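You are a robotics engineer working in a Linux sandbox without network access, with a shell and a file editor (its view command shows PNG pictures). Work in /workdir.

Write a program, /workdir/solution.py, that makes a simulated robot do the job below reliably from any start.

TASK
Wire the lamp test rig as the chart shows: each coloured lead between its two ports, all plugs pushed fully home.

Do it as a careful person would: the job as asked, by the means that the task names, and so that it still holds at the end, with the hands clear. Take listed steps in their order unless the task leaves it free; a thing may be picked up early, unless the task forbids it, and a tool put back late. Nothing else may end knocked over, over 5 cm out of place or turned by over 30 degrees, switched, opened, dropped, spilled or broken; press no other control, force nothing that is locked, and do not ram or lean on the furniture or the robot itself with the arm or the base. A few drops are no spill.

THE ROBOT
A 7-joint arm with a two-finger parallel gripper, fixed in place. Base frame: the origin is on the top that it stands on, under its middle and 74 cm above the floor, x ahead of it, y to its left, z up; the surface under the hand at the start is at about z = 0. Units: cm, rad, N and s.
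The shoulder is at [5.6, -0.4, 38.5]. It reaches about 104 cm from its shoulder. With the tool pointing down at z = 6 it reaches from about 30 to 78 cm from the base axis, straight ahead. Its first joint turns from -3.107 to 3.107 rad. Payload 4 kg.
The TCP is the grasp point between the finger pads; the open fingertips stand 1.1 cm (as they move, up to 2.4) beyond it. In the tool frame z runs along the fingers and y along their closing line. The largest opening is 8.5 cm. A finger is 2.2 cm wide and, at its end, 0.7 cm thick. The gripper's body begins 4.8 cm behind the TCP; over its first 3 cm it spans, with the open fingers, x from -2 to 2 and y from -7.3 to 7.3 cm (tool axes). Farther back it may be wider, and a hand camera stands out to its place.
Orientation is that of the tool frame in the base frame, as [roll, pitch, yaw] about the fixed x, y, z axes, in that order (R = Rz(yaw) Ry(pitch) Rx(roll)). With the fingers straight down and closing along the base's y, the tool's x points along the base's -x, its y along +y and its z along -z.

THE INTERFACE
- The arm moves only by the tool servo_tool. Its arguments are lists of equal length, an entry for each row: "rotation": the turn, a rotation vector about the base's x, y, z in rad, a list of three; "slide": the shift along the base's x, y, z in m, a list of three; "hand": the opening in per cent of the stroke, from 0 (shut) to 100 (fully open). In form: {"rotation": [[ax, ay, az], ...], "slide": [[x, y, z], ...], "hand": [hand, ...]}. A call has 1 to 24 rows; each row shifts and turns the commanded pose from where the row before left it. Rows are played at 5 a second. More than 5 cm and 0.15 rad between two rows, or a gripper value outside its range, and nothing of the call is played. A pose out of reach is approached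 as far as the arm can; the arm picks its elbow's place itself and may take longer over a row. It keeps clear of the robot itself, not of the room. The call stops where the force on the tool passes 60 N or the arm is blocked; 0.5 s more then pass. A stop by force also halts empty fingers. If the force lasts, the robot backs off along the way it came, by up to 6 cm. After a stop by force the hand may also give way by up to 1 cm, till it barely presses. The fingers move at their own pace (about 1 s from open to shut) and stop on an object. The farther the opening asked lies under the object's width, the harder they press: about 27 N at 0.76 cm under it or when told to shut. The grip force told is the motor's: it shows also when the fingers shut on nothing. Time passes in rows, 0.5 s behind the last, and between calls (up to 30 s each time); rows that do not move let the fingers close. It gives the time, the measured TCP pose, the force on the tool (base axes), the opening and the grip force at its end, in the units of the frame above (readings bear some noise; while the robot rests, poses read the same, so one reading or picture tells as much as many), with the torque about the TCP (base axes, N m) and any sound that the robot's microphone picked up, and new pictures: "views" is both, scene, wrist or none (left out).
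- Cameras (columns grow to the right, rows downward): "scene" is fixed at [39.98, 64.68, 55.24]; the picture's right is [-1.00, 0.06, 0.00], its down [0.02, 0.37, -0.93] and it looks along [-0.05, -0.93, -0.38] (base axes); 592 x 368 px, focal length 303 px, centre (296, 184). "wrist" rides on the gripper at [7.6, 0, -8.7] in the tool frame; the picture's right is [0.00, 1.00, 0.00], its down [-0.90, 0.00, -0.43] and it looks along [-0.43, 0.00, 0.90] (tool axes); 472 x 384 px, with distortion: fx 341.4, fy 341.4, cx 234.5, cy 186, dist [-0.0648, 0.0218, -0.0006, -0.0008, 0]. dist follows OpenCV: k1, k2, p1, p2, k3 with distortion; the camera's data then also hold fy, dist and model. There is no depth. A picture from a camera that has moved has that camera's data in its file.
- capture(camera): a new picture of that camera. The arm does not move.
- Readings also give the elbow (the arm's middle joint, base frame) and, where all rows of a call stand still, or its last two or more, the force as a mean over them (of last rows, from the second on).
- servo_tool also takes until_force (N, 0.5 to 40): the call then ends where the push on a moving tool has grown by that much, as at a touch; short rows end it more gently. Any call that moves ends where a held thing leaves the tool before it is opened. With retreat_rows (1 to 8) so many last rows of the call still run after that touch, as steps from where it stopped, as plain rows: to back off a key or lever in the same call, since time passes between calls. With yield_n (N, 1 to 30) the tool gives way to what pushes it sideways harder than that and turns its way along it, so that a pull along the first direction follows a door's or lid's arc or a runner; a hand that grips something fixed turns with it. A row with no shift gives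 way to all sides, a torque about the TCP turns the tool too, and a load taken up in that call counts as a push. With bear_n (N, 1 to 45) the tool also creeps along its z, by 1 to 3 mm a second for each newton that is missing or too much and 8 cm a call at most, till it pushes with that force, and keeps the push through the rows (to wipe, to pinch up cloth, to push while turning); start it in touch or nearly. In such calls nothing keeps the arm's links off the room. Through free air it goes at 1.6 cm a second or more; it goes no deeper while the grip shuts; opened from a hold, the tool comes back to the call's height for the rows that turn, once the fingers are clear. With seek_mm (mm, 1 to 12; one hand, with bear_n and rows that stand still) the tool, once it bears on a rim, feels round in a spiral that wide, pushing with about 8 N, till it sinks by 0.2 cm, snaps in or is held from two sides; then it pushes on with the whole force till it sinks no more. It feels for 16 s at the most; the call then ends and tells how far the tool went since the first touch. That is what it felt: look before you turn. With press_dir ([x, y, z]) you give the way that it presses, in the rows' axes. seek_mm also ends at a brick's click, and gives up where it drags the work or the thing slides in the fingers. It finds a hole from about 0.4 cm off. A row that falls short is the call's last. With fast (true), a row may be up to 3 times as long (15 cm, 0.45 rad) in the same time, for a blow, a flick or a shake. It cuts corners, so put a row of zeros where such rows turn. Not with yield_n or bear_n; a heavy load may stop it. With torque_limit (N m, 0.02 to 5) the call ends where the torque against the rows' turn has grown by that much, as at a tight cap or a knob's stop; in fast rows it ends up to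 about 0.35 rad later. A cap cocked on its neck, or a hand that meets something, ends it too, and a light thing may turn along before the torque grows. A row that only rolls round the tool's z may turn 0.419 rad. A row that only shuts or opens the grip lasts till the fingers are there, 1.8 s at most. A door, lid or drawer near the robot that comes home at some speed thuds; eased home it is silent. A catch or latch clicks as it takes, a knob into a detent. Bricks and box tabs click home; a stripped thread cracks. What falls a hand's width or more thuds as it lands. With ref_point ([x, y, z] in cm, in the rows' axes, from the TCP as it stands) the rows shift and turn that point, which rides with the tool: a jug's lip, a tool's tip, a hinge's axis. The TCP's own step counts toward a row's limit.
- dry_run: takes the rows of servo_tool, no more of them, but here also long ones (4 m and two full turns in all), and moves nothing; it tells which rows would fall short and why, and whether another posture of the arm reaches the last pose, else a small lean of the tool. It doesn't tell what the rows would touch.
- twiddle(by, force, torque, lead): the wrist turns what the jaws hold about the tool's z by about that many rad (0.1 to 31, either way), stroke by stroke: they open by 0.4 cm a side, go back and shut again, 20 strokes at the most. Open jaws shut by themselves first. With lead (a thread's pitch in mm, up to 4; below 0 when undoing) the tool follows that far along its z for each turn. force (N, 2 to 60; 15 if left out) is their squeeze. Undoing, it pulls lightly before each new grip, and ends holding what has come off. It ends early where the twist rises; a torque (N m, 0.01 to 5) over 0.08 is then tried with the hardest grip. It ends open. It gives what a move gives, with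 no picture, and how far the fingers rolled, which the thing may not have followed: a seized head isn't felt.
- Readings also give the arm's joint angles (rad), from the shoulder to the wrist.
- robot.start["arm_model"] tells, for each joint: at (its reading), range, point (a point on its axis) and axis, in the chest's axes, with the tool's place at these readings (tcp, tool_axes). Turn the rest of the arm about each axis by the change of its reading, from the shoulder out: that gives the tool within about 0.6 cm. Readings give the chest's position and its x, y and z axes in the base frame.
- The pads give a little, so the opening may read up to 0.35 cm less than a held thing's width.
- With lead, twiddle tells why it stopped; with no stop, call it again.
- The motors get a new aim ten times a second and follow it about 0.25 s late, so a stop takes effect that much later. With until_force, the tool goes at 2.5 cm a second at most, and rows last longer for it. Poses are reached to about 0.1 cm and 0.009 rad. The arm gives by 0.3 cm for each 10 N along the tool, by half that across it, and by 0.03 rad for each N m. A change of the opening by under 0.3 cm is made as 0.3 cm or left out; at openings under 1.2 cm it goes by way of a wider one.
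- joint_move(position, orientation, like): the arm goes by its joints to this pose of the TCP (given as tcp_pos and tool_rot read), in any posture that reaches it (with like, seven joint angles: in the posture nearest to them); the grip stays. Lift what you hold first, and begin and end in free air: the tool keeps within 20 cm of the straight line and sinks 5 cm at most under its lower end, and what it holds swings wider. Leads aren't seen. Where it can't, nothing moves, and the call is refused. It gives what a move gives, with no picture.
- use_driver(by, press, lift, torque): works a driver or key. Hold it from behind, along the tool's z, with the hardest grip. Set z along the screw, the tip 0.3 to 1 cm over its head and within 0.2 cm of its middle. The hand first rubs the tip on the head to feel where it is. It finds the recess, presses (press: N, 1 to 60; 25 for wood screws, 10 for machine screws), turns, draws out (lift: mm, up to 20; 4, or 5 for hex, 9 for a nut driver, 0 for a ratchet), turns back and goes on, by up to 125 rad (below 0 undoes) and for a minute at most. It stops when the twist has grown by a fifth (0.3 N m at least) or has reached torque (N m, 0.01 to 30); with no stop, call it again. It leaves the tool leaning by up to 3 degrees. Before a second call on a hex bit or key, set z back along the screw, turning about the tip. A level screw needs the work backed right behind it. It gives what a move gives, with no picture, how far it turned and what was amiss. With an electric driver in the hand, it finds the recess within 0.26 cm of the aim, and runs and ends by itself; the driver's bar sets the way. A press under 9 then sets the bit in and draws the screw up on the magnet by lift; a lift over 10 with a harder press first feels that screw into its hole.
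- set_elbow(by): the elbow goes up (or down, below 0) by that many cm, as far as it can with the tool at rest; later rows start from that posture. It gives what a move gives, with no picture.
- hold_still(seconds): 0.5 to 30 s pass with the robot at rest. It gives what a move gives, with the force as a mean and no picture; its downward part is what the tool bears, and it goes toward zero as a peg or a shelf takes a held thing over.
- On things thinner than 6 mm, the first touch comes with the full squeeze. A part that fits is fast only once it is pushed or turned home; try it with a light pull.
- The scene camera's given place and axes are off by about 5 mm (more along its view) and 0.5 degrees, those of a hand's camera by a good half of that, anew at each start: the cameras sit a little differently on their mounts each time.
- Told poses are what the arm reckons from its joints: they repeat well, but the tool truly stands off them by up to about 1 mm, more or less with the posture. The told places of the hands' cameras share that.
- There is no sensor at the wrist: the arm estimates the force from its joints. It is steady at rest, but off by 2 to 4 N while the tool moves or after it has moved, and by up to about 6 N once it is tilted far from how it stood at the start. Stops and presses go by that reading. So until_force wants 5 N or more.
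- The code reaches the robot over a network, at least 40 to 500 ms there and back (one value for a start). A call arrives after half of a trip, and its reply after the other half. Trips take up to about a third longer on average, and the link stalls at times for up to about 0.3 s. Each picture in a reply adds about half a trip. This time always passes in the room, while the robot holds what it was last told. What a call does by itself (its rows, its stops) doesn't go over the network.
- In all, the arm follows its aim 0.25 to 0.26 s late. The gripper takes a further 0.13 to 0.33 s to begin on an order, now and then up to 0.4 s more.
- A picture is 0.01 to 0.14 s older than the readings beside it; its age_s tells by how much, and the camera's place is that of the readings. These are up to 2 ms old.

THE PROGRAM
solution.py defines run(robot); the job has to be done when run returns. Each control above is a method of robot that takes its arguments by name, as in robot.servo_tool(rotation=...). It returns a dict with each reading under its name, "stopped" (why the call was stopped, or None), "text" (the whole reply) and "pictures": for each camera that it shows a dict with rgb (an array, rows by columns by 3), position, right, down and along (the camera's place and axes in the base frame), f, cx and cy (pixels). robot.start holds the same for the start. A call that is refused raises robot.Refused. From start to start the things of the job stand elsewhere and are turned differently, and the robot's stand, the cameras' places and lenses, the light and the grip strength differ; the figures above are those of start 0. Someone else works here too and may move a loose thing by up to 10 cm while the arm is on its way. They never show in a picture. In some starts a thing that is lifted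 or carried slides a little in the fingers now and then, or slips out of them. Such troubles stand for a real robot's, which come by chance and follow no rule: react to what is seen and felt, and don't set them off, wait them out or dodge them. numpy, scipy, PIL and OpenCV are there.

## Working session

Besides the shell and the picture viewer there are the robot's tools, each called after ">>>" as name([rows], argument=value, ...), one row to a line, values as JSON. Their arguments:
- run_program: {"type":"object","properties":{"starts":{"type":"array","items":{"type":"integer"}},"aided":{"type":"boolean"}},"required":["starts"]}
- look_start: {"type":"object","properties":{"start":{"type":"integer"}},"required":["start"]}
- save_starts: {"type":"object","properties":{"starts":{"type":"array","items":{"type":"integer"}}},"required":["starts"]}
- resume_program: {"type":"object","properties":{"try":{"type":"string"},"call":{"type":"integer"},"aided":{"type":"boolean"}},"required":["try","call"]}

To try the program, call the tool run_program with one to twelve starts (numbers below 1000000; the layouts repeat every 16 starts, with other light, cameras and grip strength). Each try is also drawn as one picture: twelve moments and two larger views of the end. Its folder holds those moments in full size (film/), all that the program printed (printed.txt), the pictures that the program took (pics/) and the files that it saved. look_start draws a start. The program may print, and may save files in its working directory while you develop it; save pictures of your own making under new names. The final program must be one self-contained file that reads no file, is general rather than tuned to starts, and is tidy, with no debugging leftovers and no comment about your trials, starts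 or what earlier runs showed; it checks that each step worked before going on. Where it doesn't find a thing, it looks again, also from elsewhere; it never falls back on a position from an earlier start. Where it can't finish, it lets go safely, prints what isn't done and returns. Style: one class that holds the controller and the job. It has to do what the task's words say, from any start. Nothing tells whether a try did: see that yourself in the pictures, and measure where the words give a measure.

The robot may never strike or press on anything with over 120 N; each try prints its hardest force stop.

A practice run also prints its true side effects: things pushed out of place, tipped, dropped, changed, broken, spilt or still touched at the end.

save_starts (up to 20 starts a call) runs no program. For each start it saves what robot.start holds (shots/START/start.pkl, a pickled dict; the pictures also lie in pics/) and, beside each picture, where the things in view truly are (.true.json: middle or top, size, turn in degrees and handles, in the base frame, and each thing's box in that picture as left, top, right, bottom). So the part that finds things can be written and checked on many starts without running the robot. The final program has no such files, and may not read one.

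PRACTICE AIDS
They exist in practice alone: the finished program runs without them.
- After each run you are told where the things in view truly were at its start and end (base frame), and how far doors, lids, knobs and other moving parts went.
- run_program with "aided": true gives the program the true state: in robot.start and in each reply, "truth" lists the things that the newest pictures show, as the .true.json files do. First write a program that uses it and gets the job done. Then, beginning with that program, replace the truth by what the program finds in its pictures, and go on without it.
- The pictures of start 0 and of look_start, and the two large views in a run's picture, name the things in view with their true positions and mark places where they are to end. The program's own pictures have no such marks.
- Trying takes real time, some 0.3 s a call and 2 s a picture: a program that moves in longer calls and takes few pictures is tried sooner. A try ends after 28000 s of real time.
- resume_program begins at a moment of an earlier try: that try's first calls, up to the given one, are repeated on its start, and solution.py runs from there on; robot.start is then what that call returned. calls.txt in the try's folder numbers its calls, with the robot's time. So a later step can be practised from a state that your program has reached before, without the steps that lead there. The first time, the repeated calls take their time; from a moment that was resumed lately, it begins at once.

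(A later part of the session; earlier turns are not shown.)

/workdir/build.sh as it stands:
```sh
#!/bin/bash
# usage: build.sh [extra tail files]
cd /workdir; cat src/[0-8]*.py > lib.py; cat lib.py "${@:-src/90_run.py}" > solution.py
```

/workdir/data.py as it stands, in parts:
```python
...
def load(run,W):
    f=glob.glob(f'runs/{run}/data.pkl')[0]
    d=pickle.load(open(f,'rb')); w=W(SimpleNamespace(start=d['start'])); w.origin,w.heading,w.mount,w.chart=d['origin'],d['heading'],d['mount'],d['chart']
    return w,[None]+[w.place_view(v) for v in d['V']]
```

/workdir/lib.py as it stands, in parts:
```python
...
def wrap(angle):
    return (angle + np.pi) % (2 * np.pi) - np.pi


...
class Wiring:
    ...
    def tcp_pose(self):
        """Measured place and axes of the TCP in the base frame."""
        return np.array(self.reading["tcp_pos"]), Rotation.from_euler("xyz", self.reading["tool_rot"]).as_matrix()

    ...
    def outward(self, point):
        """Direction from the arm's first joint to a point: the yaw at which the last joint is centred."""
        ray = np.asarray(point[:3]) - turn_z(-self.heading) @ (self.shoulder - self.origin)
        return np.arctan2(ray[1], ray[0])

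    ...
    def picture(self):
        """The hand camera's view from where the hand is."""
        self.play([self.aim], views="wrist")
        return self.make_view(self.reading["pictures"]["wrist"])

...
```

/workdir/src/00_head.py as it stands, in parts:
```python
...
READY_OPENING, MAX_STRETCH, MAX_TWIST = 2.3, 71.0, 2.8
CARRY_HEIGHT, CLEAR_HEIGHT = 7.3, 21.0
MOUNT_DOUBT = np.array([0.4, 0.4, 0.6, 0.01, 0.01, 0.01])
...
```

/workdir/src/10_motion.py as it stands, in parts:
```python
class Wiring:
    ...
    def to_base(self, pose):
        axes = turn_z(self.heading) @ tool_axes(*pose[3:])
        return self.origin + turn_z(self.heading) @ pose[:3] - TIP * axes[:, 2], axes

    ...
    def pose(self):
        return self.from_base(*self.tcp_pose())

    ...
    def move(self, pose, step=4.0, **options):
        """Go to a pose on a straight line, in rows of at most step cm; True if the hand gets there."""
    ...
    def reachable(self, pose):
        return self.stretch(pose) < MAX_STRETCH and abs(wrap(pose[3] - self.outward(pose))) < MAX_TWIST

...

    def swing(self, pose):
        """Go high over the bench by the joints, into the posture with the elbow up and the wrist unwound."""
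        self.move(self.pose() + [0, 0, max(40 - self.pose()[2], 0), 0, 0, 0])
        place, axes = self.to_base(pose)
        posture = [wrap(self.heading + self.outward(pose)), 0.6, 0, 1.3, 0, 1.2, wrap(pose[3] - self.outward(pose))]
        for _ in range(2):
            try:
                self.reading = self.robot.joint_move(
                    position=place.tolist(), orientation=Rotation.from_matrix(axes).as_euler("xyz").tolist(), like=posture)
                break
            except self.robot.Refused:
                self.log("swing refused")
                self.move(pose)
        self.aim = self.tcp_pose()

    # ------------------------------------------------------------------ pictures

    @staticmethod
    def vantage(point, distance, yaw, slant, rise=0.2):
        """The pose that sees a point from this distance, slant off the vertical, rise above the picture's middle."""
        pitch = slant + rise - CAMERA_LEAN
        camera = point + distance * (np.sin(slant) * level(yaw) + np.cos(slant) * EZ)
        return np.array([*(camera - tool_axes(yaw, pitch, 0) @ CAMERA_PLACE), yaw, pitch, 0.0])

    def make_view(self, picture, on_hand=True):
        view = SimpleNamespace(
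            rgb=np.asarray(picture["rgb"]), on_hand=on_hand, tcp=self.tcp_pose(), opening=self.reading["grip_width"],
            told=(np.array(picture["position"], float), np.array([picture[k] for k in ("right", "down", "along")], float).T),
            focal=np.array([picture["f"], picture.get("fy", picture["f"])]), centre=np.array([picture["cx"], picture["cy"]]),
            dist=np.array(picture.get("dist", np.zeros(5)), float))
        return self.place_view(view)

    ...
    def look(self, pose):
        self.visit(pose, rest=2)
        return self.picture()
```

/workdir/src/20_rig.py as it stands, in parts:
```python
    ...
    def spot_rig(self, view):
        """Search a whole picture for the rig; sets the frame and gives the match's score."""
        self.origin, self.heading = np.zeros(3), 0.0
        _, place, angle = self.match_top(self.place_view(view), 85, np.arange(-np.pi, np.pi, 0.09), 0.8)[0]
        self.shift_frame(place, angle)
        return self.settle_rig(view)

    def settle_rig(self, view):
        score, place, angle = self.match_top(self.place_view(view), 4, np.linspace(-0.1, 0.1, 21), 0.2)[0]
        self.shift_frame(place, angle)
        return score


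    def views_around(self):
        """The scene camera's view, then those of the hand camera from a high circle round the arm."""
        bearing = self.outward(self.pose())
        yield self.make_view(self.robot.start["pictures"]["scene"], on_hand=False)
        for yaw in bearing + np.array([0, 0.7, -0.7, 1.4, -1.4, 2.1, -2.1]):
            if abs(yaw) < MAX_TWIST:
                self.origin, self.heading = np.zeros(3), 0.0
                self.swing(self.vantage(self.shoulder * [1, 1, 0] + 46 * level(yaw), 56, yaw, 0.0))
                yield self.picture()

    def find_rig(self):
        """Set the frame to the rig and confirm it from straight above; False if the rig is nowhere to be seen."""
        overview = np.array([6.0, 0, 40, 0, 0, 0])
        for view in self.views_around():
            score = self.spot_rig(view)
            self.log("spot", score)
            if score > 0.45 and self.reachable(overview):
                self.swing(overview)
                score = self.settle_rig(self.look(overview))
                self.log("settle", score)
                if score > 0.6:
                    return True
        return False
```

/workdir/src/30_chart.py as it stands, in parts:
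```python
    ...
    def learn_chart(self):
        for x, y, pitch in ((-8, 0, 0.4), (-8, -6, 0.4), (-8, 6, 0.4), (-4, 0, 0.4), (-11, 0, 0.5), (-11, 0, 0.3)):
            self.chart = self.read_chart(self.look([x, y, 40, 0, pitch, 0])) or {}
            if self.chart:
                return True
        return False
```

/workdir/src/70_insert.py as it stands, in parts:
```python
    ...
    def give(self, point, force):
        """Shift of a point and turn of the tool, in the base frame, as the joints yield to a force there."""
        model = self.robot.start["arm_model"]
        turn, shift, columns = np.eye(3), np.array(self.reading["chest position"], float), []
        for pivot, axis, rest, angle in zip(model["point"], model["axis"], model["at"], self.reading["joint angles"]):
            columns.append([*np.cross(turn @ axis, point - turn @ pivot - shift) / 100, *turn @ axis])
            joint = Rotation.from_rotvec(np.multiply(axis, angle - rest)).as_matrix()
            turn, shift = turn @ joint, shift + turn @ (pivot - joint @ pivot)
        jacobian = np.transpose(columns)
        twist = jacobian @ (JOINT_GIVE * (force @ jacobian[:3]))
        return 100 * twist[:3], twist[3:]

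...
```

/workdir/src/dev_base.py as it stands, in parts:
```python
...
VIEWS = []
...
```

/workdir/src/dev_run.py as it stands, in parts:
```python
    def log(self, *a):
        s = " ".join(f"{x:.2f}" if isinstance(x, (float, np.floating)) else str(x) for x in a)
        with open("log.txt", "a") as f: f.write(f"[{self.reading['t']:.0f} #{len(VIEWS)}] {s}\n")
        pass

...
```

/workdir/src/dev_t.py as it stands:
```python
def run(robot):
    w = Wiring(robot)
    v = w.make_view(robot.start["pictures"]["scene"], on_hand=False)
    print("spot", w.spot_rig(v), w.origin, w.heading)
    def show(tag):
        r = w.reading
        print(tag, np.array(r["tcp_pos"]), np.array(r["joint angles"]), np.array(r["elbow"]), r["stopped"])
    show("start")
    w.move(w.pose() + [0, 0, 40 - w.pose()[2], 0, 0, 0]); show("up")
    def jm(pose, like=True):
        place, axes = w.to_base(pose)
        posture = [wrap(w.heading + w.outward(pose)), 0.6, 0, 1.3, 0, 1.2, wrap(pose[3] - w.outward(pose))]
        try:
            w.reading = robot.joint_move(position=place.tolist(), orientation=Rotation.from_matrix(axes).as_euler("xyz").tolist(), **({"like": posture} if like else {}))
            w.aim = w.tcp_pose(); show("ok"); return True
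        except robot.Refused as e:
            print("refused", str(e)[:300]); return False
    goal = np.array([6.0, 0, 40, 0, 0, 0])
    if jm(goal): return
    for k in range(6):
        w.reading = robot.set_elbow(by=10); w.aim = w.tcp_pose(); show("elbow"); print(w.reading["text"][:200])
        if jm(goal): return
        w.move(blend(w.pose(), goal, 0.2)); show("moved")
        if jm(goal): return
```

View /workdir/runs/027_start6/film.png

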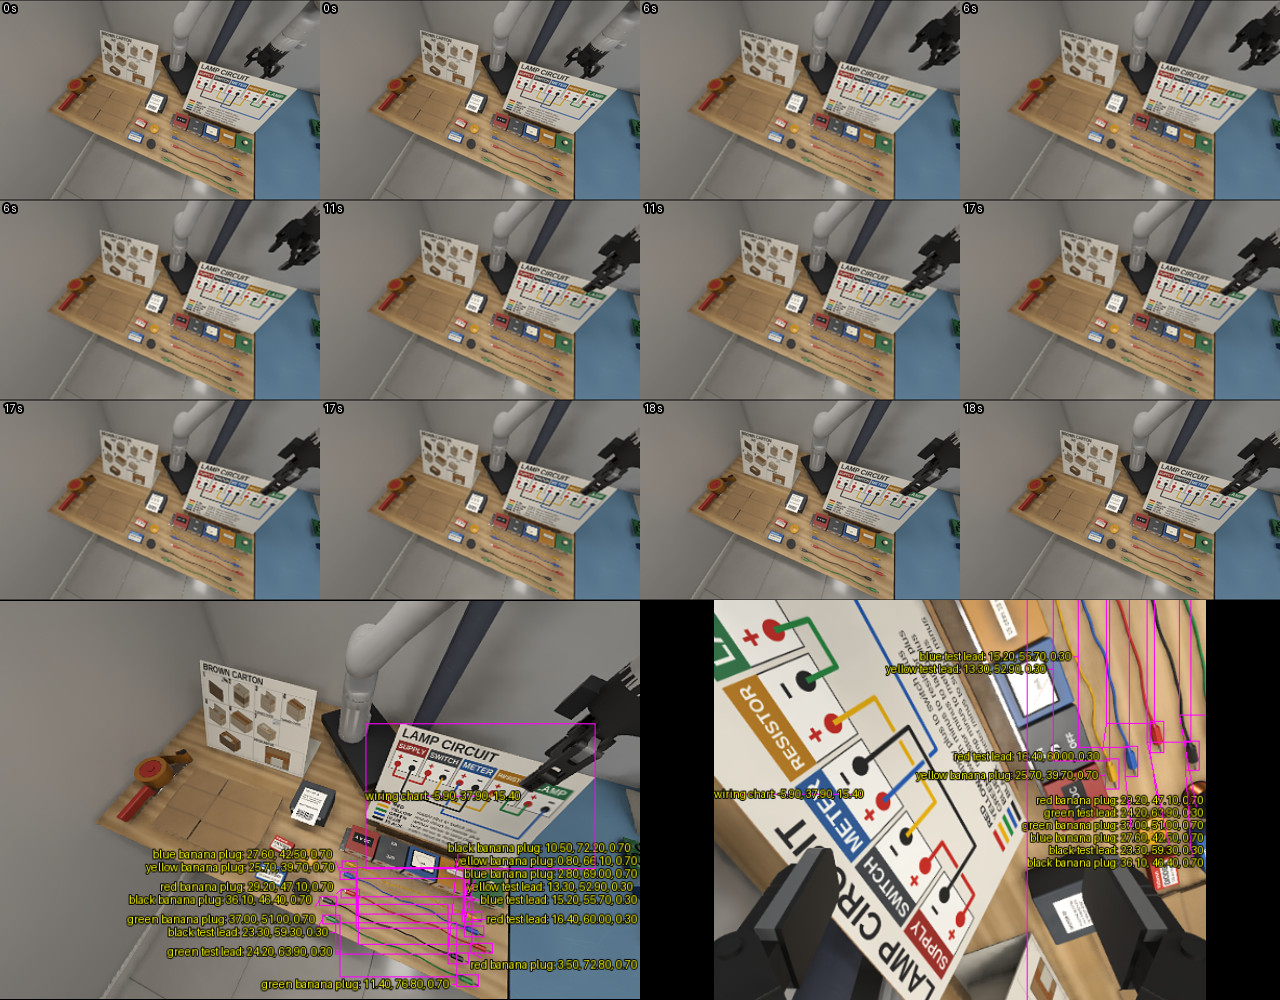

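View /workdir/v/a.png

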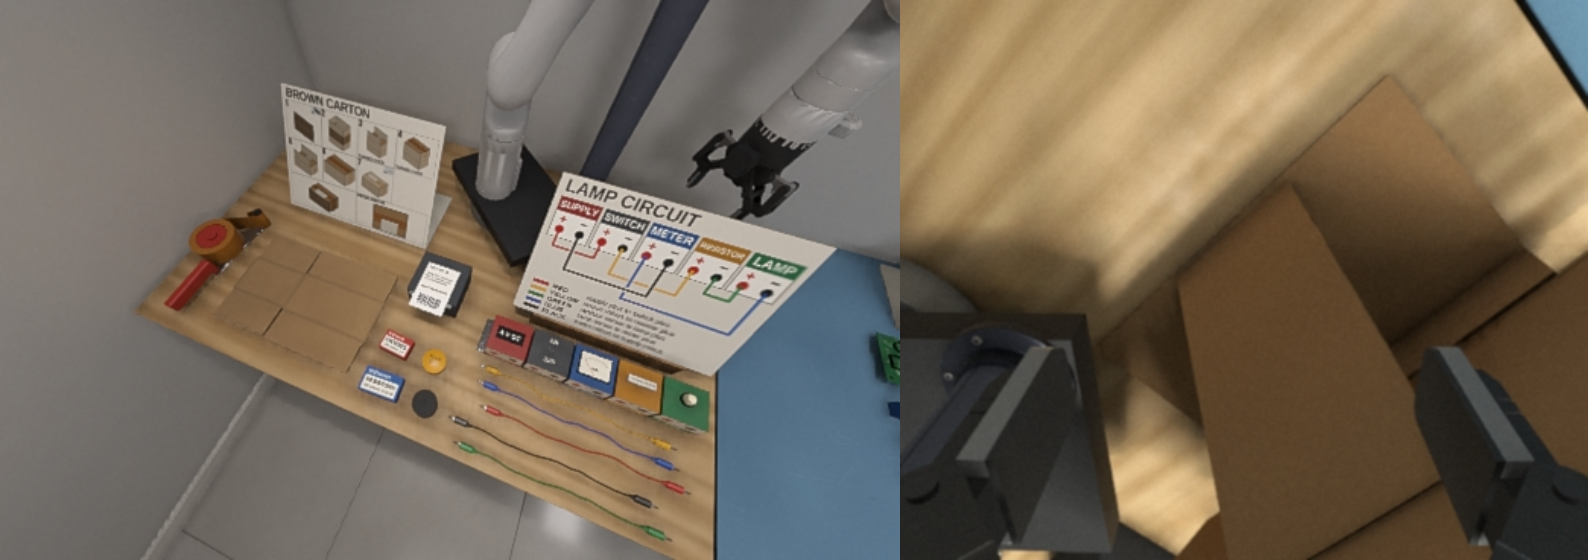

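```bash
cd /workdir && python -c "
import json,numpy as np,pickle
np.set_printoptions(precision=2,suppress=True,linewidth=200)
s=pickle.load(open('shots/6/start.pkl','rb'))
print(s.keys()); print(s['text']); print(s['arm_model'])
"; cat shots/6/pics/000_wrist.json; cat runs/027_start6/calls.txt | head -8 | cut -c1-400
```

```text
dict_keys(['stopped', 'text', 't', 'tcp_pos', 'tool_rot', 'force', 'torque', 'grip_width', 'grip_force', 'joint angles', 'elbow', 'chest position', 'chest axes', 'pictures', 'arm_model'])
t: 0.0
tcp_pos: [-18.78, 32.67, 27.83]
tool_rot: [3.14, 0.0, -3.142]
force: [0.0, 0.0, 0.0]
torque: [0.0, 0.0, 0.0]
grip_width: 8.51
grip_force: 0.1
joint angles: [2.567, 0.401, 0.478, 1.84, -0.223, 0.951, 1.15]
elbow: [-7.7, 9.6, 77.11]
chest position: [-0.0, -0.0, 38.48]
chest axes: [[1.0, 0.0004, 0.0], [-0.0004, 1.0, 0.0], [0.0, 0.0, 1.0]]
{'at': [2.56773, 0.40195, 0.47892, 1.83993, -0.22288, 0.95155, 1.15035], 'range': [[-3.05433, 3.05433], [-2.19911, 2.19911], [-3.05433, 3.05433], [0.03491, 2.53073], [-3.05433, 3.05433], [-2.04204, 2.04204], [-3.05433, 3.05433]], 'point': [[6.0, 0.0, -12.83], [6.29, 0.45, 0.0], [-0.28, 5.46, 19.36], [-7.72, 9.6, 38.61], [-15.19, 24.78, 26.42], [-18.73, 32.65, 20.28], [-18.75, 32.66, 3.53]], 'axis': [[0.0, 0.0, 1.0], [-0.5429, -0.8398, 0.0], [0.3286, -0.2124, -0.9203], [-0.838, -0.515, -0.1803], [0.3326, -0.744, 0.5795], [-0.9129, -0.4082, -0.0002], [0.0003, -0.0012, 1.0]], 'slides': [False, False, False, False, False, False, False], 'tcp': [-18.75, 32.68, -10.67], 'tool_axes': [[-1.0, 0.0, 0.0003], [0.0, 1.0, 0.0012], [-0.0003, 0.0012, -1.0]]}
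{"position": [-26.44, 32.72, 36.55], "right": [-0.0002, 1.0, 0.0007], "down": [0.9032, -0.0, 0.4291], "along": [0.4291, 0.0008, -0.9032], "f": 341.4, "cx": 234.5, "cy": 186.0, "fy": 341.4, "dist": [-0.0648, 0.0218, -0.0006, -0.0008, 0], "model": "radial", "age_s": 0.092}1 2.2 s servo_tool
2 3.3 s set_elbow
3 5.7 s servo_tool
4 6.8 s set_elbow
5 8.3 s servo_tool
6 9.4 s set_elbow
7 11.2 s servo_tool
8 12.2 s set_elbow
```

```bash
cd /workdir && python - <<'EOF'
s=open('src/dev_t.py').read()
i=s.index('    for k in range(6)')
s=s[:i]+'''    from numpy import array
    model = robot.start["arm_model"]
    def fk(q):
        turn, shift = np.eye(3), np.array(w.reading["chest position"], float)
        for pivot, axis, rest, angle in zip(model["point"], model["axis"], model["at"], q):
            joint = Rotation.from_rotvec(np.multiply(axis, angle - rest)).as_matrix()
            turn, shift = turn @ joint, shift + turn @ (pivot - joint @ pivot)
        return turn @ model["tcp"] + shift, turn @ np.transpose(model["tool_axes"])
    def jq(q):
        place, axes = fk(q)
        try:
            w.reading = robot.joint_move(position=place.tolist(), orientation=Rotation.from_matrix(axes).as_euler("xyz").tolist(), like=list(map(float, q)))
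            w.aim = w.tcp_pose(); show("ok"); return True
        except robot.Refused as e:
            print("refused", q, place, str(e)[:100]); return False
    q0 = array(w.reading["joint angles"])
    top = array([q0[0], 0.0, 0, 0.15, 0, 0.3, q0[6]])
    for s in (0.25, 0.5, 0.75, 1): 
        jq(q0 + s * (top - q0)); cv2.imwrite(f"up{len(VIEWS)}.png", w.picture().rgb[..., ::-1])
    low = array([wrap(w.heading + w.outward(goal)), 0.55, 0, 1.1, 0, 1.45, wrap(-w.outward(goal))])
    top[0], top[6] = low[0], low[6]
    for s in (0, 0.25, 0.5, 0.75, 1): jq(top + s * (low - top))
    jm(goal)
'''
open('src/dev_t.py','w').write(s)
EOF
./build.sh src/dev_base.py src/dev_t.py
```

```text
(no output)
```

>>> run_program(starts=[6])

```text
start 6: the program ran to its end; ended at 28 s after 16 calls; force stops 0; side effects: none; picture: runs/028_start6/film.png
truly, at the start (base frame, cm): red test lead middle [16.4, 60.0, 0.3]; red banana plug middle [29.2, 47.1, 0.7], turned 57.0 degrees; red banana plug middle [3.5, 72.8, 0.7], turned 51.0 degrees; yellow test lead middle [13.3, 52.9, 0.3]; yellow banana plug middle [25.7, 39.7, 0.7], turned -127.0 degrees; yellow banana plug middle [0.8, 66.1, 0.7], turned 10.0 degrees; green test lead middle [24.2, 63.9, 0.3]; green banana plug middle [37.0, 51.0, 0.7], turned 22.0 degrees; green banana plug middle [11.4, 76.8, 0.7], turned -7.0 degrees; blue test lead middle [15.2, 55.7, 0.3]; blue banana plug middle [27.6, 42.5, 0.7], turned -126.0 degrees; blue banana plug middle [2.8, 69.0, 0.7], turned -127.0 degrees; black test lead middle [23.3, 59.3, 0.3]; black banana plug middle [36.1, 46.4, 0.7], turned 22.0 degrees; black banana plug middle [10.5, 72.2, 0.7], turned -7.0 degrees; wiring chart middle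 [-5.9, 37.9, 15.4], turned 135.0 degrees
truly, at the end (base frame, cm): red test lead middle [16.4, 60.0, 0.3]; red banana plug middle [29.2, 47.1, 0.7], turned 57.0 degrees; red banana plug middle [3.5, 72.8, 0.7], turned 51.0 degrees; yellow test lead middle [13.3, 52.9, 0.3]; yellow banana plug middle [25.7, 39.7, 0.7], turned -127.0 degrees; yellow banana plug middle [0.8, 66.1, 0.7], turned 10.0 degrees; green test lead middle [24.2, 63.9, 0.3]; green banana plug middle [37.0, 51.0, 0.7], turned 22.0 degrees; green banana plug middle [11.4, 76.8, 0.7], turned -7.0 degrees; blue test lead middle [15.2, 55.7, 0.3]; blue banana plug middle [27.6, 42.5, 0.7], turned -126.0 degrees; blue banana plug middle [2.8, 69.0, 0.7], turned -127.0 degrees; black test lead middle [23.3, 59.3, 0.3]; black banana plug middle [36.1, 46.4, 0.7], turned 22.0 degrees; black banana plug middle [10.5, 72.2, 0.7], turned -7.0 degrees; wiring chart middle [-5.9, 37.9, 15.4], turned 135.0 degrees
spot 0.7954388856887817 [10.89 51.17  0.  ] 0.7784073464102006
start [-18.78  32.67  27.83] [ 2.57  0.4   0.48  1.84 -0.22  0.95  1.15] [-7.7   9.6  77.11] None
up [-18.7   32.7   42.39] [ 2.59  0.25  0.5   1.54 -0.12  1.38  1.05] [-2.79  6.1  79.2 ] None
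refused it found no way there; nothing moved
refused [ 2.59  0.19  0.37  1.19 -0.09  1.11  1.05] [-32.52  42.96  61.82] it found no way there; nothing moved
ok [-39.14  41.48  90.96] [ 2.55  0.13  0.2   0.84 -0.05  0.85  1.05] [ 1.78  3.51 80.2 ] None
ok [-31.9   28.51 120.31] [2.53 0.07 0.04 0.48 0.   0.58 1.04] [ 3.9   2.09 80.5 ] None
ok [ -9.66   9.4  139.53] [ 2.51  0.01 -0.1   0.13  0.01  0.32  1.05] [ 5.99  0.69 80.61] None
ok [  8.86  17.97 139.52] [ 1.86 -0.01  0.41  0.17  0.04  0.29 -0.62] [ 6.69 -0.11 80.58] None
ok [ 13.93  48.57 121.08] [ 1.41  0.13  0.01  0.4  -0.01  0.57 -0.62] [ 7.41  5.4  80.2 ] None
ok [16.65 65.47 92.19] [ 1.39  0.27 -0.02  0.63  0.01  0.87 -0.63] [ 8.51 10.99 78.99] None
ok [16.81 66.05 62.59] [ 1.38  0.41 -0.05  0.88  0.03  1.15 -0.64] [ 9.71 16.21 77.1 ] None
ok [14.74 53.88 40.98] [ 1.39  0.55 -0.03  1.11  0.01  1.44 -0.64] [10.4  21.3  74.49] None
ok [15.14 55.36 42.39] [ 1.39  0.63 -0.02  0.92  0.01  1.59 -0.63] [10.89 24.21 72.6 ] None
```

```bash
cd /workdir && python - <<'EOF'
import re
p='src/10_motion.py'; s=open(p).read()
i=s.index('    def swing(self, pose):'); j=s.index('    # ------------------------------------------------------------------ pictures')
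s=s[:i]+'''    def linkage(self, angles):
        """At these joint angles: a point on each joint's axis, those axes, and the TCP's pose, all in the base frame."""
        model = self.robot.start["arm_model"]
        turn, shift, pivots, axes = np.eye(3), np.array(self.reading["chest position"], float), [], []
        for pivot, axis, rest, angle in zip(model["point"], model["axis"], model["at"], angles):
            pivots.append(turn @ pivot + shift)
            axes.append(turn @ axis)
            joint = Rotation.from_rotvec(np.multiply(axis, angle - rest)).as_matrix()
            turn, shift = turn @ joint, shift + turn @ (pivot - joint @ pivot)
        return np.array(pivots), np.array(axes), (turn @ model["tcp"] + shift, turn @ np.transpose(model["tool_axes"]))

    def by_joints(self, tcp, posture):
        """Go by the joints to a TCP pose of the base frame, near this posture; False if there is no way."""
        try:
            self.reading = self.robot.joint_move(position=tcp[0].tolist(), like=posture.tolist(),
                                                 orientation=Rotation.from_matrix(tcp[1]).as_euler("xyz").tolist())
        except self.robot.Refused:
            return False
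        self.aim = self.tcp_pose()
        return not self.reading["stopped"]

    def swing(self, pose):
        """Go to a high pose with the elbow up and the wrist unwound; where the stand is in the way, over its top."""
        posture = np.array([wrap(self.heading + self.outward(pose)), 0.6, 0, 1.1, 0, 1.4, wrap(pose[3] - self.outward(pose))])
        if self.by_joints(self.to_base(pose), posture):
            return True
        self.log("swing refused")
        present = np.array(self.reading["joint angles"])
        up, down = (np.linspace(ends, [ends[0], 0, 0, 0.15, 0, 0.3, ends[6]], 5)[1:] for ends in (present, posture))
        for angles in (*up, *down[::-1]):
            self.by_joints(self.linkage(angles)[2], angles)
        return self.by_joints(self.to_base(pose), posture)

'''+s[j:]
open(p,'w').write(s)

p='src/70_insert.py'; s=open(p).read()
i=s.index('        model = self.robot.start["arm_model"]'); j=s.index('        twist = jacobian')
s=s[:i]+'''        pivots, axes, _ = self.linkage(self.reading["joint angles"])
        jacobian = np.c_[np.cross(axes, point - pivots) / 100, axes].T
'''+s[j:]
open(p,'w').write(s)

p='src/20_rig.py'; s=open(p).read()
i=s.index('\n    def views_around(self):')
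s=s[:i]+'''    def views_around(self):
        """The scene camera's view, then those of the hand camera as it turns round on the spot."""
        yield self.make_view(self.robot.start["pictures"]["scene"], on_hand=False)
        for turn in (0, 0.9, 1.8, 2.7, -0.9, -1.8, -2.7):
            place = self.pose()[:3]
            self.move([*place, self.outward(place) + turn, 0.15, 0], rest=2)
            yield self.picture()

    def find_rig(self):
        """Set the frame to the rig and confirm it from straight above; False if the rig is nowhere to be seen."""
        overview = np.array([6.0, 0, TOP_HEIGHT, 0, 0, 0])
        self.move(self.pose() + [0, 0, max(TOP_HEIGHT - self.pose()[2], 0), 0, 0, 0])
        for view in self.views_around():
            score = self.spot_rig(view)
            self.log("spot", score)
            if score > 0.45 and self.reachable(overview) and self.swing(overview):
                score = self.settle_rig(self.look(overview))
                self.log("settle", score)
                if score > 0.68:
                    return True
        return False
'''
s="\n"+s if not s.startswith("\n") else s
open(p,'w').write(s)
p='src/00_head.py'; s=open(p).read()
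s=s.replace("CARRY_HEIGHT, CLEAR_HEIGHT = 7.3, 21.0","CARRY_HEIGHT, CLEAR_HEIGHT, TOP_HEIGHT = 7.3, 21.0, 40.0")
open(p,'w').write(s)
p='src/30_chart.py'; s=open(p).read()
s=s.replace("[x, y, 40, 0, pitch, 0]","[x, y, TOP_HEIGHT, 0, pitch, 0]")
open(p,'w').write(s)
EOF
sed -n 45,60p src/20_rig.py; ./build.sh src/dev_run.py; python -c "import solution"; cat sm.py lg.sh
```

```text
        score, place, angle = self.match_top(self.place_view(view), 4, np.linspace(-0.1, 0.1, 21), 0.2)[0]
        self.shift_frame(place, angle)
        return score

    def views_around(self):
        """The scene camera's view, then those of the hand camera as it turns round on the spot."""
        yield self.make_view(self.robot.start["pictures"]["scene"], on_hand=False)
        for turn in (0, 0.9, 1.8, 2.7, -0.9, -1.8, -2.7):
            place = self.pose()[:3]
            self.move([*place, self.outward(place) + turn, 0.15, 0], rest=2)
            yield self.picture()

    def find_rig(self):
        """Set the frame to the rig and confirm it from straight above; False if the rig is nowhere to be seen."""
        overview = np.array([6.0, 0, TOP_HEIGHT, 0, 0, 0])
        self.move(self.pose() + [0, 0, max(TOP_HEIGHT - self.pose()[2], 0), 0, 0, 0])
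import sys,glob,re,numpy as np
for pat in sys.argv[1:]:
  for f in sorted(glob.glob(f'runs/{pat}/log.txt')):
    out=[];H=[];M=[]
    for l in open(f):
        m=re.match(r'\[(\d+) #(\d+)\] (.*)',l); 
        if not m: continue
        t,i,s=m.groups(); s=s.strip(); nums=lambda x:[float(k) for k in re.findall(r'-?\d+\.?\d*',x)]
        if s.startswith('=='): p=s.split(); n=nums(' '.join(p[3:])); out.append(f'\n  #{i} {p[1][:3]}{p[2]}({n[0]:.0f},{n[1]:.0f},{n[3]:.1f};{n[4]:.2f})')
        elif s.startswith('HOME'): H.append(nums(s)[:3]); out.append('OK')
        elif s.startswith('held'):
            M.append(float(re.search(r'margin (\S+)',s).group(1)))
            if M[-1]<.65: out.append(f'WEAK#{i}')
        elif s.startswith('STOP'): n=nums(s[s.index('['):]); out.append(f"stop({'F' if 'as was asked' in s else s[22:45]} {n[0]:.0f},{n[1]:.0f},{n[2]:.1f})")
        elif re.match(r'\d+:',s): 
            if int(s.split('[')[0].split()[-1].split(':')[0])>22: out.append('<'+' '.join(s.split('[')[0].split()[-3:])+'>')
        elif s.split()[0] in ('refine','touch','grip','grasp','chart','there','short','inspect','no'): pass
        elif s.startswith('filled'): out.append(f'\n  filled {s.count(":")} t={t}')
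        elif s.split()[0] in ('park','pull','MISS','seek'): out.append(s.split()[0])
        else: out.append(s[:40])
    txt=' '.join(out); txt=re.sub(r'\n  #\d+ (\w+)\([^)]*\) OK(?= \n)',r'\1',txt)
    txt=re.sub(r'(\n  #\d+ [^\n]*stuck )(\n  #\d+ [^\n]*stuck )+',r'\1(more stuck)',txt)
    H=np.array(H or [[0,0,0]]); print(f.split('/')[1],'home',H.mean(0).round(2),H.std(0).round(2),'margin',min(M or [0]),txt)
#!/bin/bash
# lg.sh runprefix_start [from-time]
f=$(ls runs/$1/log.txt); awk -v t=${2:-0} '{x=substr($1,2)+0; if(x>=t)print}' $f | grep -v -e refine -e touch -e " grip " | grep -v -P "^\S+ \S+ 6:.*snap" | tr -s ' ' | sed 's/the force on the tool changed by as much as was asked[^[]*/force /; s/\[ /[/g; s/ \]/]/g' | cut -c1-130
```

>>> run_program(starts=[6,14,5,8])

```text
start 6: the program ran to its end; ended at 898 s after 409 calls; force stops 0; side effects: none; picture: runs/029_start6/film.png
truly, at the start (base frame, cm): red test lead middle [16.4, 60.0, 0.3]; red banana plug middle [29.2, 47.1, 0.7], turned 57.0 degrees; red banana plug middle [3.5, 72.8, 0.7], turned 51.0 degrees; yellow test lead middle [13.3, 52.9, 0.3]; yellow banana plug middle [25.7, 39.7, 0.7], turned -127.0 degrees; yellow banana plug middle [0.8, 66.1, 0.7], turned 10.0 degrees; green test lead middle [24.2, 63.9, 0.3]; green banana plug middle [37.0, 51.0, 0.7], turned 22.0 degrees; green banana plug middle [11.4, 76.8, 0.7], turned -7.0 degrees; blue test lead middle [15.2, 55.7, 0.3]; blue banana plug middle [27.6, 42.5, 0.7], turned -126.0 degrees; blue banana plug middle [2.8, 69.0, 0.7], turned -127.0 degrees; black test lead middle [23.3, 59.3, 0.3]; black banana plug middle [36.1, 46.4, 0.7], turned 22.0 degrees; black banana plug middle [10.5, 72.2, 0.7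], turned -7.0 degrees; wiring chart middle [-5.9, 37.9, 15.4], turned 135.0 degrees
truly, at the end (base frame, cm): red test lead middle [28.8, 47.8, 2.3]; red banana plug middle [24.9, 38.1, 4.2], turned -62.0 degrees; red banana plug middle [18.7, 44.3, 4.2], turned -139.0 degrees; yellow test lead middle [15.3, 60.0, 2.6]; yellow banana plug middle [15.7, 47.3, 4.2], turned 136.0 degrees; yellow banana plug middle [6.2, 56.8, 4.2], turned -44.0 degrees; green test lead middle [8.8, 67.8, 2.3]; green banana plug middle [3.3, 59.7, 4.2], turned -167.0 degrees; green banana plug middle [0.0, 63.0, 4.2], turned 129.0 degrees; blue test lead middle [10.8, 61.9, 2.4]; blue banana plug middle [12.5, 50.5, 4.2], turned -52.0 degrees; blue banana plug middle [-2.9, 65.9, 4.2], turned 134.0 degrees; black test lead middle [22.1, 52.9, 2.6]; black banana plug middle [22.0, 41.1, 4.2], turned -92.0 degrees; black banana plug middle [9.5, 53.5, 4.2], turned 130.0 degrees; wiring chart middle [-5.9, 37.9, 15.4], turned 135.0 degrees
Done: all leads are wired as the chart shows, and all plugs are home.

start 14: the program ran to its end; ended at 1219 s after 517 calls; force stops 0; side effects: none; picture: runs/029_start14/film.png
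truly, at the start (base frame, cm): red test lead middle [16.4, 60.0, 0.3]; red banana plug middle [29.2, 47.1, 0.7], turned 57.0 degrees; red banana plug middle [3.5, 72.8, 0.7], turned 51.0 degrees; yellow test lead middle [10.2, 54.6, 0.3]; yellow banana plug middle [23.0, 41.7, 0.7], turned -126.0 degrees; yellow banana plug middle [-2.6, 67.5, 0.7], turned 11.0 degrees; green test lead middle [21.2, 65.3, 0.3]; green banana plug middle [33.9, 52.3, 0.7], turned 22.0 degrees; green banana plug middle [8.6, 78.3, 0.7], turned -8.0 degrees; blue test lead middle [15.8, 55.6, 0.3]; blue banana plug middle [28.4, 42.5, 0.7], turned -125.0 degrees; blue banana plug middle [3.2, 68.7, 0.7], turned -126.0 degrees; black test lead middle [20.3, 61.9, 0.3]; black banana plug middle [32.8, 48.8, 0.7], turned 21.0 degrees; black banana plug middle [7.7, 75.0, 0.7], turned -8.0 degrees; address label middle [30.4, 19.8, 7.5], turned 135.0 degrees
truly, at the end (base frame, cm): red test lead middle [23.5, 49.5, 2.6]; red banana plug middle [24.9, 38.1, 4.2], turned -169.0 degrees; red banana plug middle [18.7, 44.3, 4.2], turned 137.0 degrees; yellow test lead middle [18.8, 54.4, 3.0]; yellow banana plug middle [15.7, 47.3, 4.2], turned 134.0 degrees; yellow banana plug middle [6.3, 56.7, 4.2], turned 132.0 degrees; green test lead middle [8.8, 67.9, 2.4]; green banana plug middle [3.3, 59.7, 4.2], turned 107.0 degrees; green banana plug middle [0.0, 63.0, 4.2], turned 140.0 degrees; blue test lead middle [10.9, 60.4, 3.7]; blue banana plug middle [12.5, 50.6, 4.2], turned 148.0 degrees; blue banana plug middle [-2.9, 65.9, 4.2], turned 134.0 degrees; black test lead middle [22.6, 51.7, 3.0]; black banana plug middle [21.9, 41.1, 4.2], turned -60.0 degrees; black banana plug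 middle [9.5, 53.5, 4.2], turned 133.0 degrees; wiring chart middle [-4.7, 34.3, 15.4], turned 138.0 degrees
Done: all leads are wired as the chart shows, and all plugs are home.

start 5: the program ran to its end; ended at 911 s after 406 calls; force stops 0; side effects: none; picture: runs/029_start5/film.png
truly, at the start (base frame, cm): red test lead middle [59.0, -14.2, 0.3]; red banana plug middle [59.0, 3.9, 0.7], turned 6.0 degrees; yellow test lead middle [52.6, -13.7, 0.3]; yellow banana plug middle [52.2, 4.5, 0.7], turned -32.0 degrees; green test lead middle [66.9, -12.9, 0.3]; green banana plug middle [67.1, 5.3, 0.7], turned -53.0 degrees; blue test lead middle [55.9, -18.0, 0.3]; blue banana plug middle [55.9, 0.2, 0.7], turned 179.0 degrees; black test lead middle [63.1, -17.2, 0.3]; black banana plug middle [63.2, 1.0, 0.7], turned -52.0 degrees
truly, at the end (base frame, cm): red test lead middle [59.1, -31.6, 2.3]; yellow test lead middle [58.1, -13.3, 2.4]; yellow banana plug middle [49.5, -22.7, 4.2], turned 168.0 degrees; yellow banana plug middle [49.5, -9.3, 4.2], turned -89.0 degrees; green test lead middle [59.2, -3.2, 2.3]; green banana plug middle [49.5, -5.1, 4.2], turned 144.0 degrees; green banana plug middle [49.5, -0.5, 4.2], turned -112.0 degrees; blue test lead middle [56.5, -8.7, 2.4]; blue banana plug middle [49.5, -18.1, 4.2], turned -102.0 degrees; blue banana plug middle [49.5, 3.7, 4.2], turned 90.0 degrees; black test lead middle [58.2, -23.0, 2.6]; black banana plug middle [49.5, -13.9, 4.2], turned -36.0 degrees; wiring chart middle [25.3, -18.1, 15.4], turned 88.0 degrees
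Done: all leads are wired as the chart shows, and all plugs are home.

start 8: the program ran to its end; ended at 1821 s after 753 calls; force stops 0; side effects: none; picture: runs/029_start8/film.png
truly, at the start (base frame, cm): red test lead middle [15.7, 60.9, 0.3]; red banana plug middle [28.6, 48.1, 0.7], turned 45.0 degrees; red banana plug middle [2.8, 73.6, 0.7], turned 44.0 degrees; yellow test lead middle [14.1, 52.3, 0.3]; yellow banana plug middle [27.0, 39.5, 0.7], turned -126.0 degrees; yellow banana plug middle [1.2, 65.1, 0.7], turned 12.0 degrees; green test lead middle [21.2, 66.6, 0.3]; green banana plug middle [33.9, 53.7, 0.7], turned 22.0 degrees; green banana plug middle [8.5, 79.6, 0.7], turned -7.0 degrees; blue test lead middle [19.5, 55.2, 0.3]; blue banana plug middle [32.4, 42.4, 0.7], turned -115.0 degrees; blue banana plug middle [6.6, 68.0, 0.7], turned -124.0 degrees; black test lead middle [19.6, 62.2, 0.3]; black banana plug middle [32.6, 49.6, 0.7], turned 23.0 degrees; black banana plug middle [6.6, 74.9, 0.7], turned -6.0 degrees; address label middle [30.4, 19.8, 7.5], turned 135.0 degrees
truly, at the end (base frame, cm): red test lead middle [28.9, 47.6, 2.3]; red banana plug middle [24.9, 38.1, 4.2], turned 161.0 degrees; red banana plug middle [18.7, 44.3, 4.2], turned 134.0 degrees; yellow test lead middle [21.3, 59.8, 1.6]; yellow banana plug middle [32.6, 50.2, 0.7], turned 125.0 degrees; yellow banana plug middle [6.3, 56.8, 4.2], turned -43.0 degrees; green test lead middle [11.4, 72.7, 1.4]; green banana plug middle [3.3, 59.7, 4.2], turned -96.0 degrees; green banana plug middle [3.8, 82.6, 0.7], turned 75.0 degrees; blue test lead middle [10.7, 63.5, 3.0]; blue banana plug middle [12.5, 50.5, 4.2], turned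 -97.0 degrees; blue banana plug middle [-3.0, 65.9, 4.2], turned 135.0 degrees; black test lead middle [22.5, 49.5, 3.7]; black banana plug middle [22.0, 41.1, 4.2], turned -60.0 degrees; black banana plug middle [9.5, 53.5, 4.2], turned 133.0 degrees; wiring chart middle [-8.4, 36.2, 15.4], turned 139.0 degrees
Not done: the yellow lead is not in switch -; the green lead is not in lamp +
```

```bash
cd /workdir && python sm.py '029_*' | cut -c1-330
```

```text
029_start14 home [-1.41  0.    0.02] [0.03 0.06 0.04] margin 0.61 spot 0.86 settle 0.84 
  #11 yel3(2,-15,1.6;0.83) roll [  1.55 -15.44   1.44   0.     0.2  rolled [  5.01 -15.53   1.14  -0.01   0. 
  #13 blu4(7,-19,1.6;0.89) <20:19/0.99 22:20/0.99 24:16/1.45> OK blu9 
  #23 yel3(4,-16,1.6;0.85) stop( the held thing left th 4,-15,3.1) dropped [ 5.19 -6.85  4.02 -0.    0.04 - absent 3 gaps {3: 0.69} yel3 
  #34 yel6(4,20,-1.1;0.74) pull stop(F 13,12,0.5) stop(F 12,11,10.3) stop(F 11,11,10.9) snagged 
  #36 yel6(10,14,-0.7;0.78) stop( the held thing left th 11,14,7.3) stop(F 7,10,7.2) stop(F 6,10,7.3) dropped [ 5.92  9.54  7.27 -0.13 -0.05   absent 6 gaps {6: 1.17} 
  #45 yel6(10,15,-0.8;0.81) stop( the held thing left th 10,15,0.5) stop(F 8,13,7.1) stop(F 7,12,7.2) park 
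  #49 yel6(7,12,-0.6;0.88) stop(F 3,7,3.6) OK bla5 bla1 red0 
  #69 red2(12,8,-1.4;0.78) WEAK#71 stop(F 7,-3,7.2) OK 
  #74 gre8(18,20,-1.6;0.87) park gre8 
  #82 gre7(18,-12,1.7;0.86) OK gaps {4: 0.06, 9: 0.18, 3: -0.0, 6: -0.0 reseat 9 0.18 <26:23/1.48 28:24/1.50 30:25/1.61> MISS gaps {4: 0.03, 9: -0.09, 3: -0.03, 6: -0 
  filled 10 t=1219
029_start5 home [-1.39 -0.04  0.02] [0.03 0.04 0.03] margin 0.85 spot 0.79 settle 0.85 yel6 
  #16 yel3(3,-18,1.1;0.85) park yel3 blu4 
  #29 blu9(8,18,-1.6;0.89) stop(F 8,18,0.7) park stop(F 7,21,0.7) blu9 bla5 bla1 red0 
  #53 red2(12,9,-1.4;0.77) park red2 gre8 
  #69 gre7(18,-12,1.7;0.86) OK gaps {6: -0.0, 3: -0.0, 4: -0.03, 9: -0. 
  filled 10 t=911
029_start6 home [-1.45  0.02 -0.02] [0.05 0.04 0.03] margin 0.96 spot 0.80 swing refused settle 0.78 yel6 
  #18 yel3(3,-20,1.1;0.89) pull yel3 blu4 
  #30 blu9(8,18,-1.6;0.89) stop(F 8,18,0.7) park stop(F 8,15,0.7) blu9 
  #39 bla5(15,14,-1.5;0.88) stop(F 3,2,3.8) OK bla1 red0 
  #54 red2(12,9,-1.4;0.77) park red2 gre8 
  #67 gre7(19,-12,1.8;0.87) OK gaps {6: -0.03, 3: -0.03, 4: -0.03, 9: - 
  filled 10 t=898
029_start8 home [-1.44  0.03 -0.02] [0.06 0.04 0.05] margin 0.81 spot 0.64 settle 0.84 yel3 
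  #16 yel6(3,17,-0.9;0.85) pull 
  #18 yel6(11,12,-0.6;0.81) <24:22/1.17 26:23/1.16 28:20/1.60> OK blu4 
  #28 blu9(9,18,-1.6;0.87) park blu9 bla5 bla1 
  #47 red0(11,-15,1.6;0.86) stop(F 8,-17,7.3) dropped [  5.21 -19.71   4.11   0.01   0 absent 0 gaps {0: 0.72} red0 
  #57 red2(11,9,-1.4;0.70) pull stop(F 15,-6,2.0) stop(F 15,-6,2.0) 
  #62 red2(12,3,-1.1;0.66) pull red2 gre7 
  #74 gre8(18,27,-0.8;0.83) stuck (more stuck)absent 3 gaps {3: 0.69, 6: -0.0, 4: -0.03, 9: -0. 
  filled 8 t=1821
```

View /workdir/runs/029_start8/film.png

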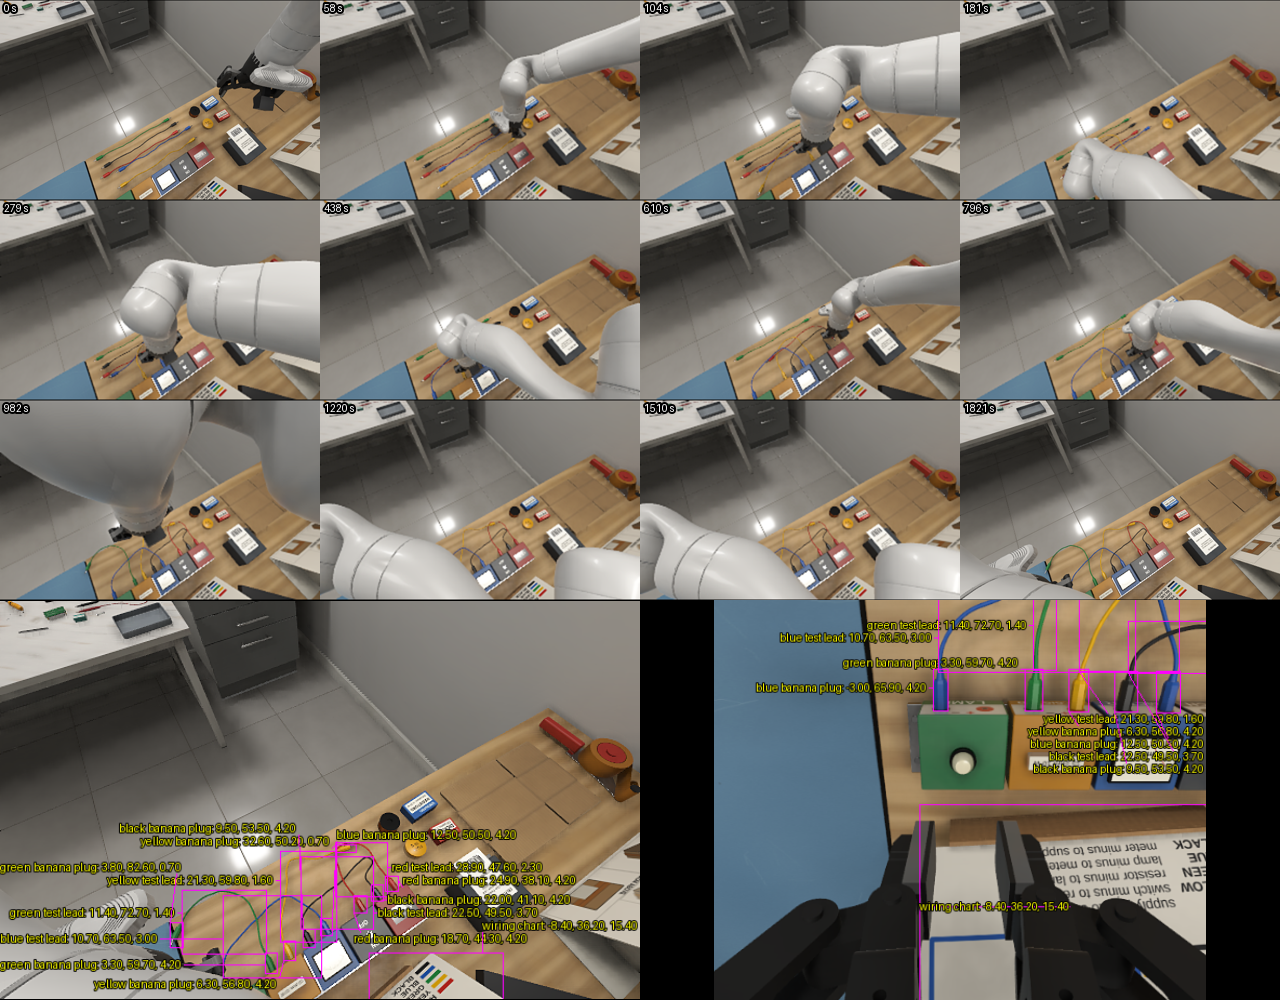

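```bash
cd /workdir && ./lg.sh 029_start8 520 | head -60; cat show.py t_view.py; python show.py 029_start8 3 1 - 44 47 49 51 56 57 60 62 74
```

```text
[533 #47] == red 0 [10.74 -14.8 0.65] 1.60 0.86
[533 #47] grasp [0.45 0. 0.04 0. 2.3 0.43] 0.18
[538 #48] there 0.97 543
[543 #48] short 0.07
[550 #49] held [-0.35 -0.01 0.12 -0.01 -0.03 -0.02] margin 0.81 
[556 #49] STOP stopped in row 10: force [7.72 -17.23 7.32 0.72 0.02 -0.01] [0.6, -0.7, 0.3]
[561 #49] dropped [5.21 -19.71 4.11 0.01 0.03 -0.] 0.22
[574 #50] inspect
[574 #50] there 0.00 352
[574 #50] absent 0
[574 #50] gaps {0: 0.72}
[588 #52] == red 0 [6.68 -20.89 0.65] 1.30 0.85
[588 #52] grasp [0.45 0. 0.04 0. 2.3 0.1] 0.51
[593 #53] there 0.97 548
[598 #53] short 0.01
[601 #54] held [-0.32 0.1 0.49 0. -0.03 -0.03] margin 1.00 
[611 #55] held [-0.35 0.07 0.5 0.01 -0.05 0.01] margin 1.29 
[623 #55] 6:8/0.38 8:5/0.71 11:12/0.87 14:15/0.94 17:13/1.37 [-1.37 0.04 0.02 0. -0.01 -0.] [14.5, 14.2, -4.0]
[624 #55] HOME [-1.37 0.05 -0. 0. -0. -0.] [4.4, 2.4, -2.3]
[647 #57] == red 2 [11.04 8.91 0.65] -1.36 0.70
[647 #57] pull [11.92 -1.38 0.2] 8 [0. 0. 0. 0. 1.5 0.02] [16.47 -7.36 0.]
[659 #57] short 0.03
[665 #57] STOP stopped in row 8: force [14.62 -5.66 1.96 -1.35 0. -0.02] [-0.6, -2.8, -1.0]
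[666 #57] STOP stopped in row 3: force [15.12 -6.08 2.02 -1.29 0. -0.01] [-0.7, -0.7, -0.2]
[722 #62] there 0.98 549
[722 #62] == red 2 [11.84 3.22 0.65] -1.12 0.66
[722 #62] pull [13.33 0.17 0.2] 1 [0. 0. 0. 0. 1.5 0.02] [18.5 -5.18 0.]
[732 #62] short 0.04
[763 #64] == red 2 [16.48 -1.76 0.65] -0.93 0.89
[763 #64] grasp [0.45 0. 0.04 0. 2.3 0.1] 0.51
[768 #65] there 0.99 550
[774 #65] short 0.04
[776 #66] held [-0.27 -0. 0.44 -0. -0.04 0.01] margin 1.36 
[789 #67] held [-0.29 0.06 0.44 0.02 -0.04 -0.04] margin 1.16 
[801 #67] 6:7/0.42 8:5/0.76 11:11/0.91 14:14/0.99 17:13/1.44 [-1.44 0.02 -0.02 -0. -0. -0.] [14.8, 12.5, -3.3]
[802 #67] HOME [-1.44 0.02 -0.02 -0. -0. -0.] [5.3, 0.9, -0.9]
[824 #69] == green 7 [21.03 -14.48 0.65] 1.65 0.85
[824 #69] grasp [0.45 0. 0.04 0. 2.3 0.1] 0.51
[830 #70] there 0.97 550
[835 #70] short -0.00
[837 #71] held [-0.43 0.1 0.48 0.01 -0.04 -0.] margin 1.15 
[857 #72] held [-0.48 0.02 0.49 0.01 -0.05 -0.] margin 1.22 
[870 #72] 6:4/0.39 8:5/0.76 11:10/0.90 14:12/0.96 17:15/1.02 20:14/1.43 [-1.43 -0.02 -0.02 -0. 0. -0.] [11.0, 12.4, -3.9]
[871 #72] HOME [-1.42 0.01 -0.02 0.01 0. -0.] [1.4, 0.2, -0.4]
[894 #74] == green 8 [17.75 26.53 0.65] -0.82 0.83
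[894 #74] stuck
[910 #76] == green 8 [17.8 26.47 0.65] -0.82 0.83
[910 #76] stuck
[926 #78] == green 8 [17.8 26.49 0.65] -0.82 0.83
[926 #78] stuck
[942 #80] == green 8 [17.77 26.52 0.65] -0.82 0.83
[942 #80] stuck
[958 #82] == green 8 [17.77 26.52 0.65] -0.82 0.83
[958 #82] stuck
[974 #84] == green 8 [17.79 26.51 0.65] -0.82 0.83
[974 #84] stuck
[990 #86] == green 8 [17.78 26.51 0.65] -0.82 0.83
[990 #86] stuck
[1006 #88] == green 8 [17.79 26.51 0.65] -0.82 0.83
[1006 #88] stuck
import sys
from solution import *; from data import *
# show.py run cols scale crop(x0,x1,y0,y1|-) idx...
w,V=load(sys.argv[1],Wiring); c=sys.argv[4]; idx=[int(i) for i in sys.argv[5:]]
sl=np.s_[:,:] if c=='-' else (lambda a:np.s_[a[2]:a[3],a[0]:a[1]])([int(x) for x in c.split(',')])
mont([bgr(V[i].rgb[sl]) for i in idx],'v/a.png',int(sys.argv[2]),float(sys.argv[3]),[str(i) for i in idx])
import sys
from solution import *; from data import *
Wiring.log=lambda s,*a:print(*a)
w,V=load(sys.argv[1],Wiring); ims=[]
for i in map(int,sys.argv[2:]):
    w.filled=V[i].filled; plan=w.scan(V[i]); P=plan.plugs
    print(i,w.wood,[(p.colour,np.round(p.place[:2],1).tolist(),round(float(p.yaw),2),round(p.score,2)) for p in P]); ims+=draw(plan,P)
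mont(ims,'v/a.png',2,.8)
```

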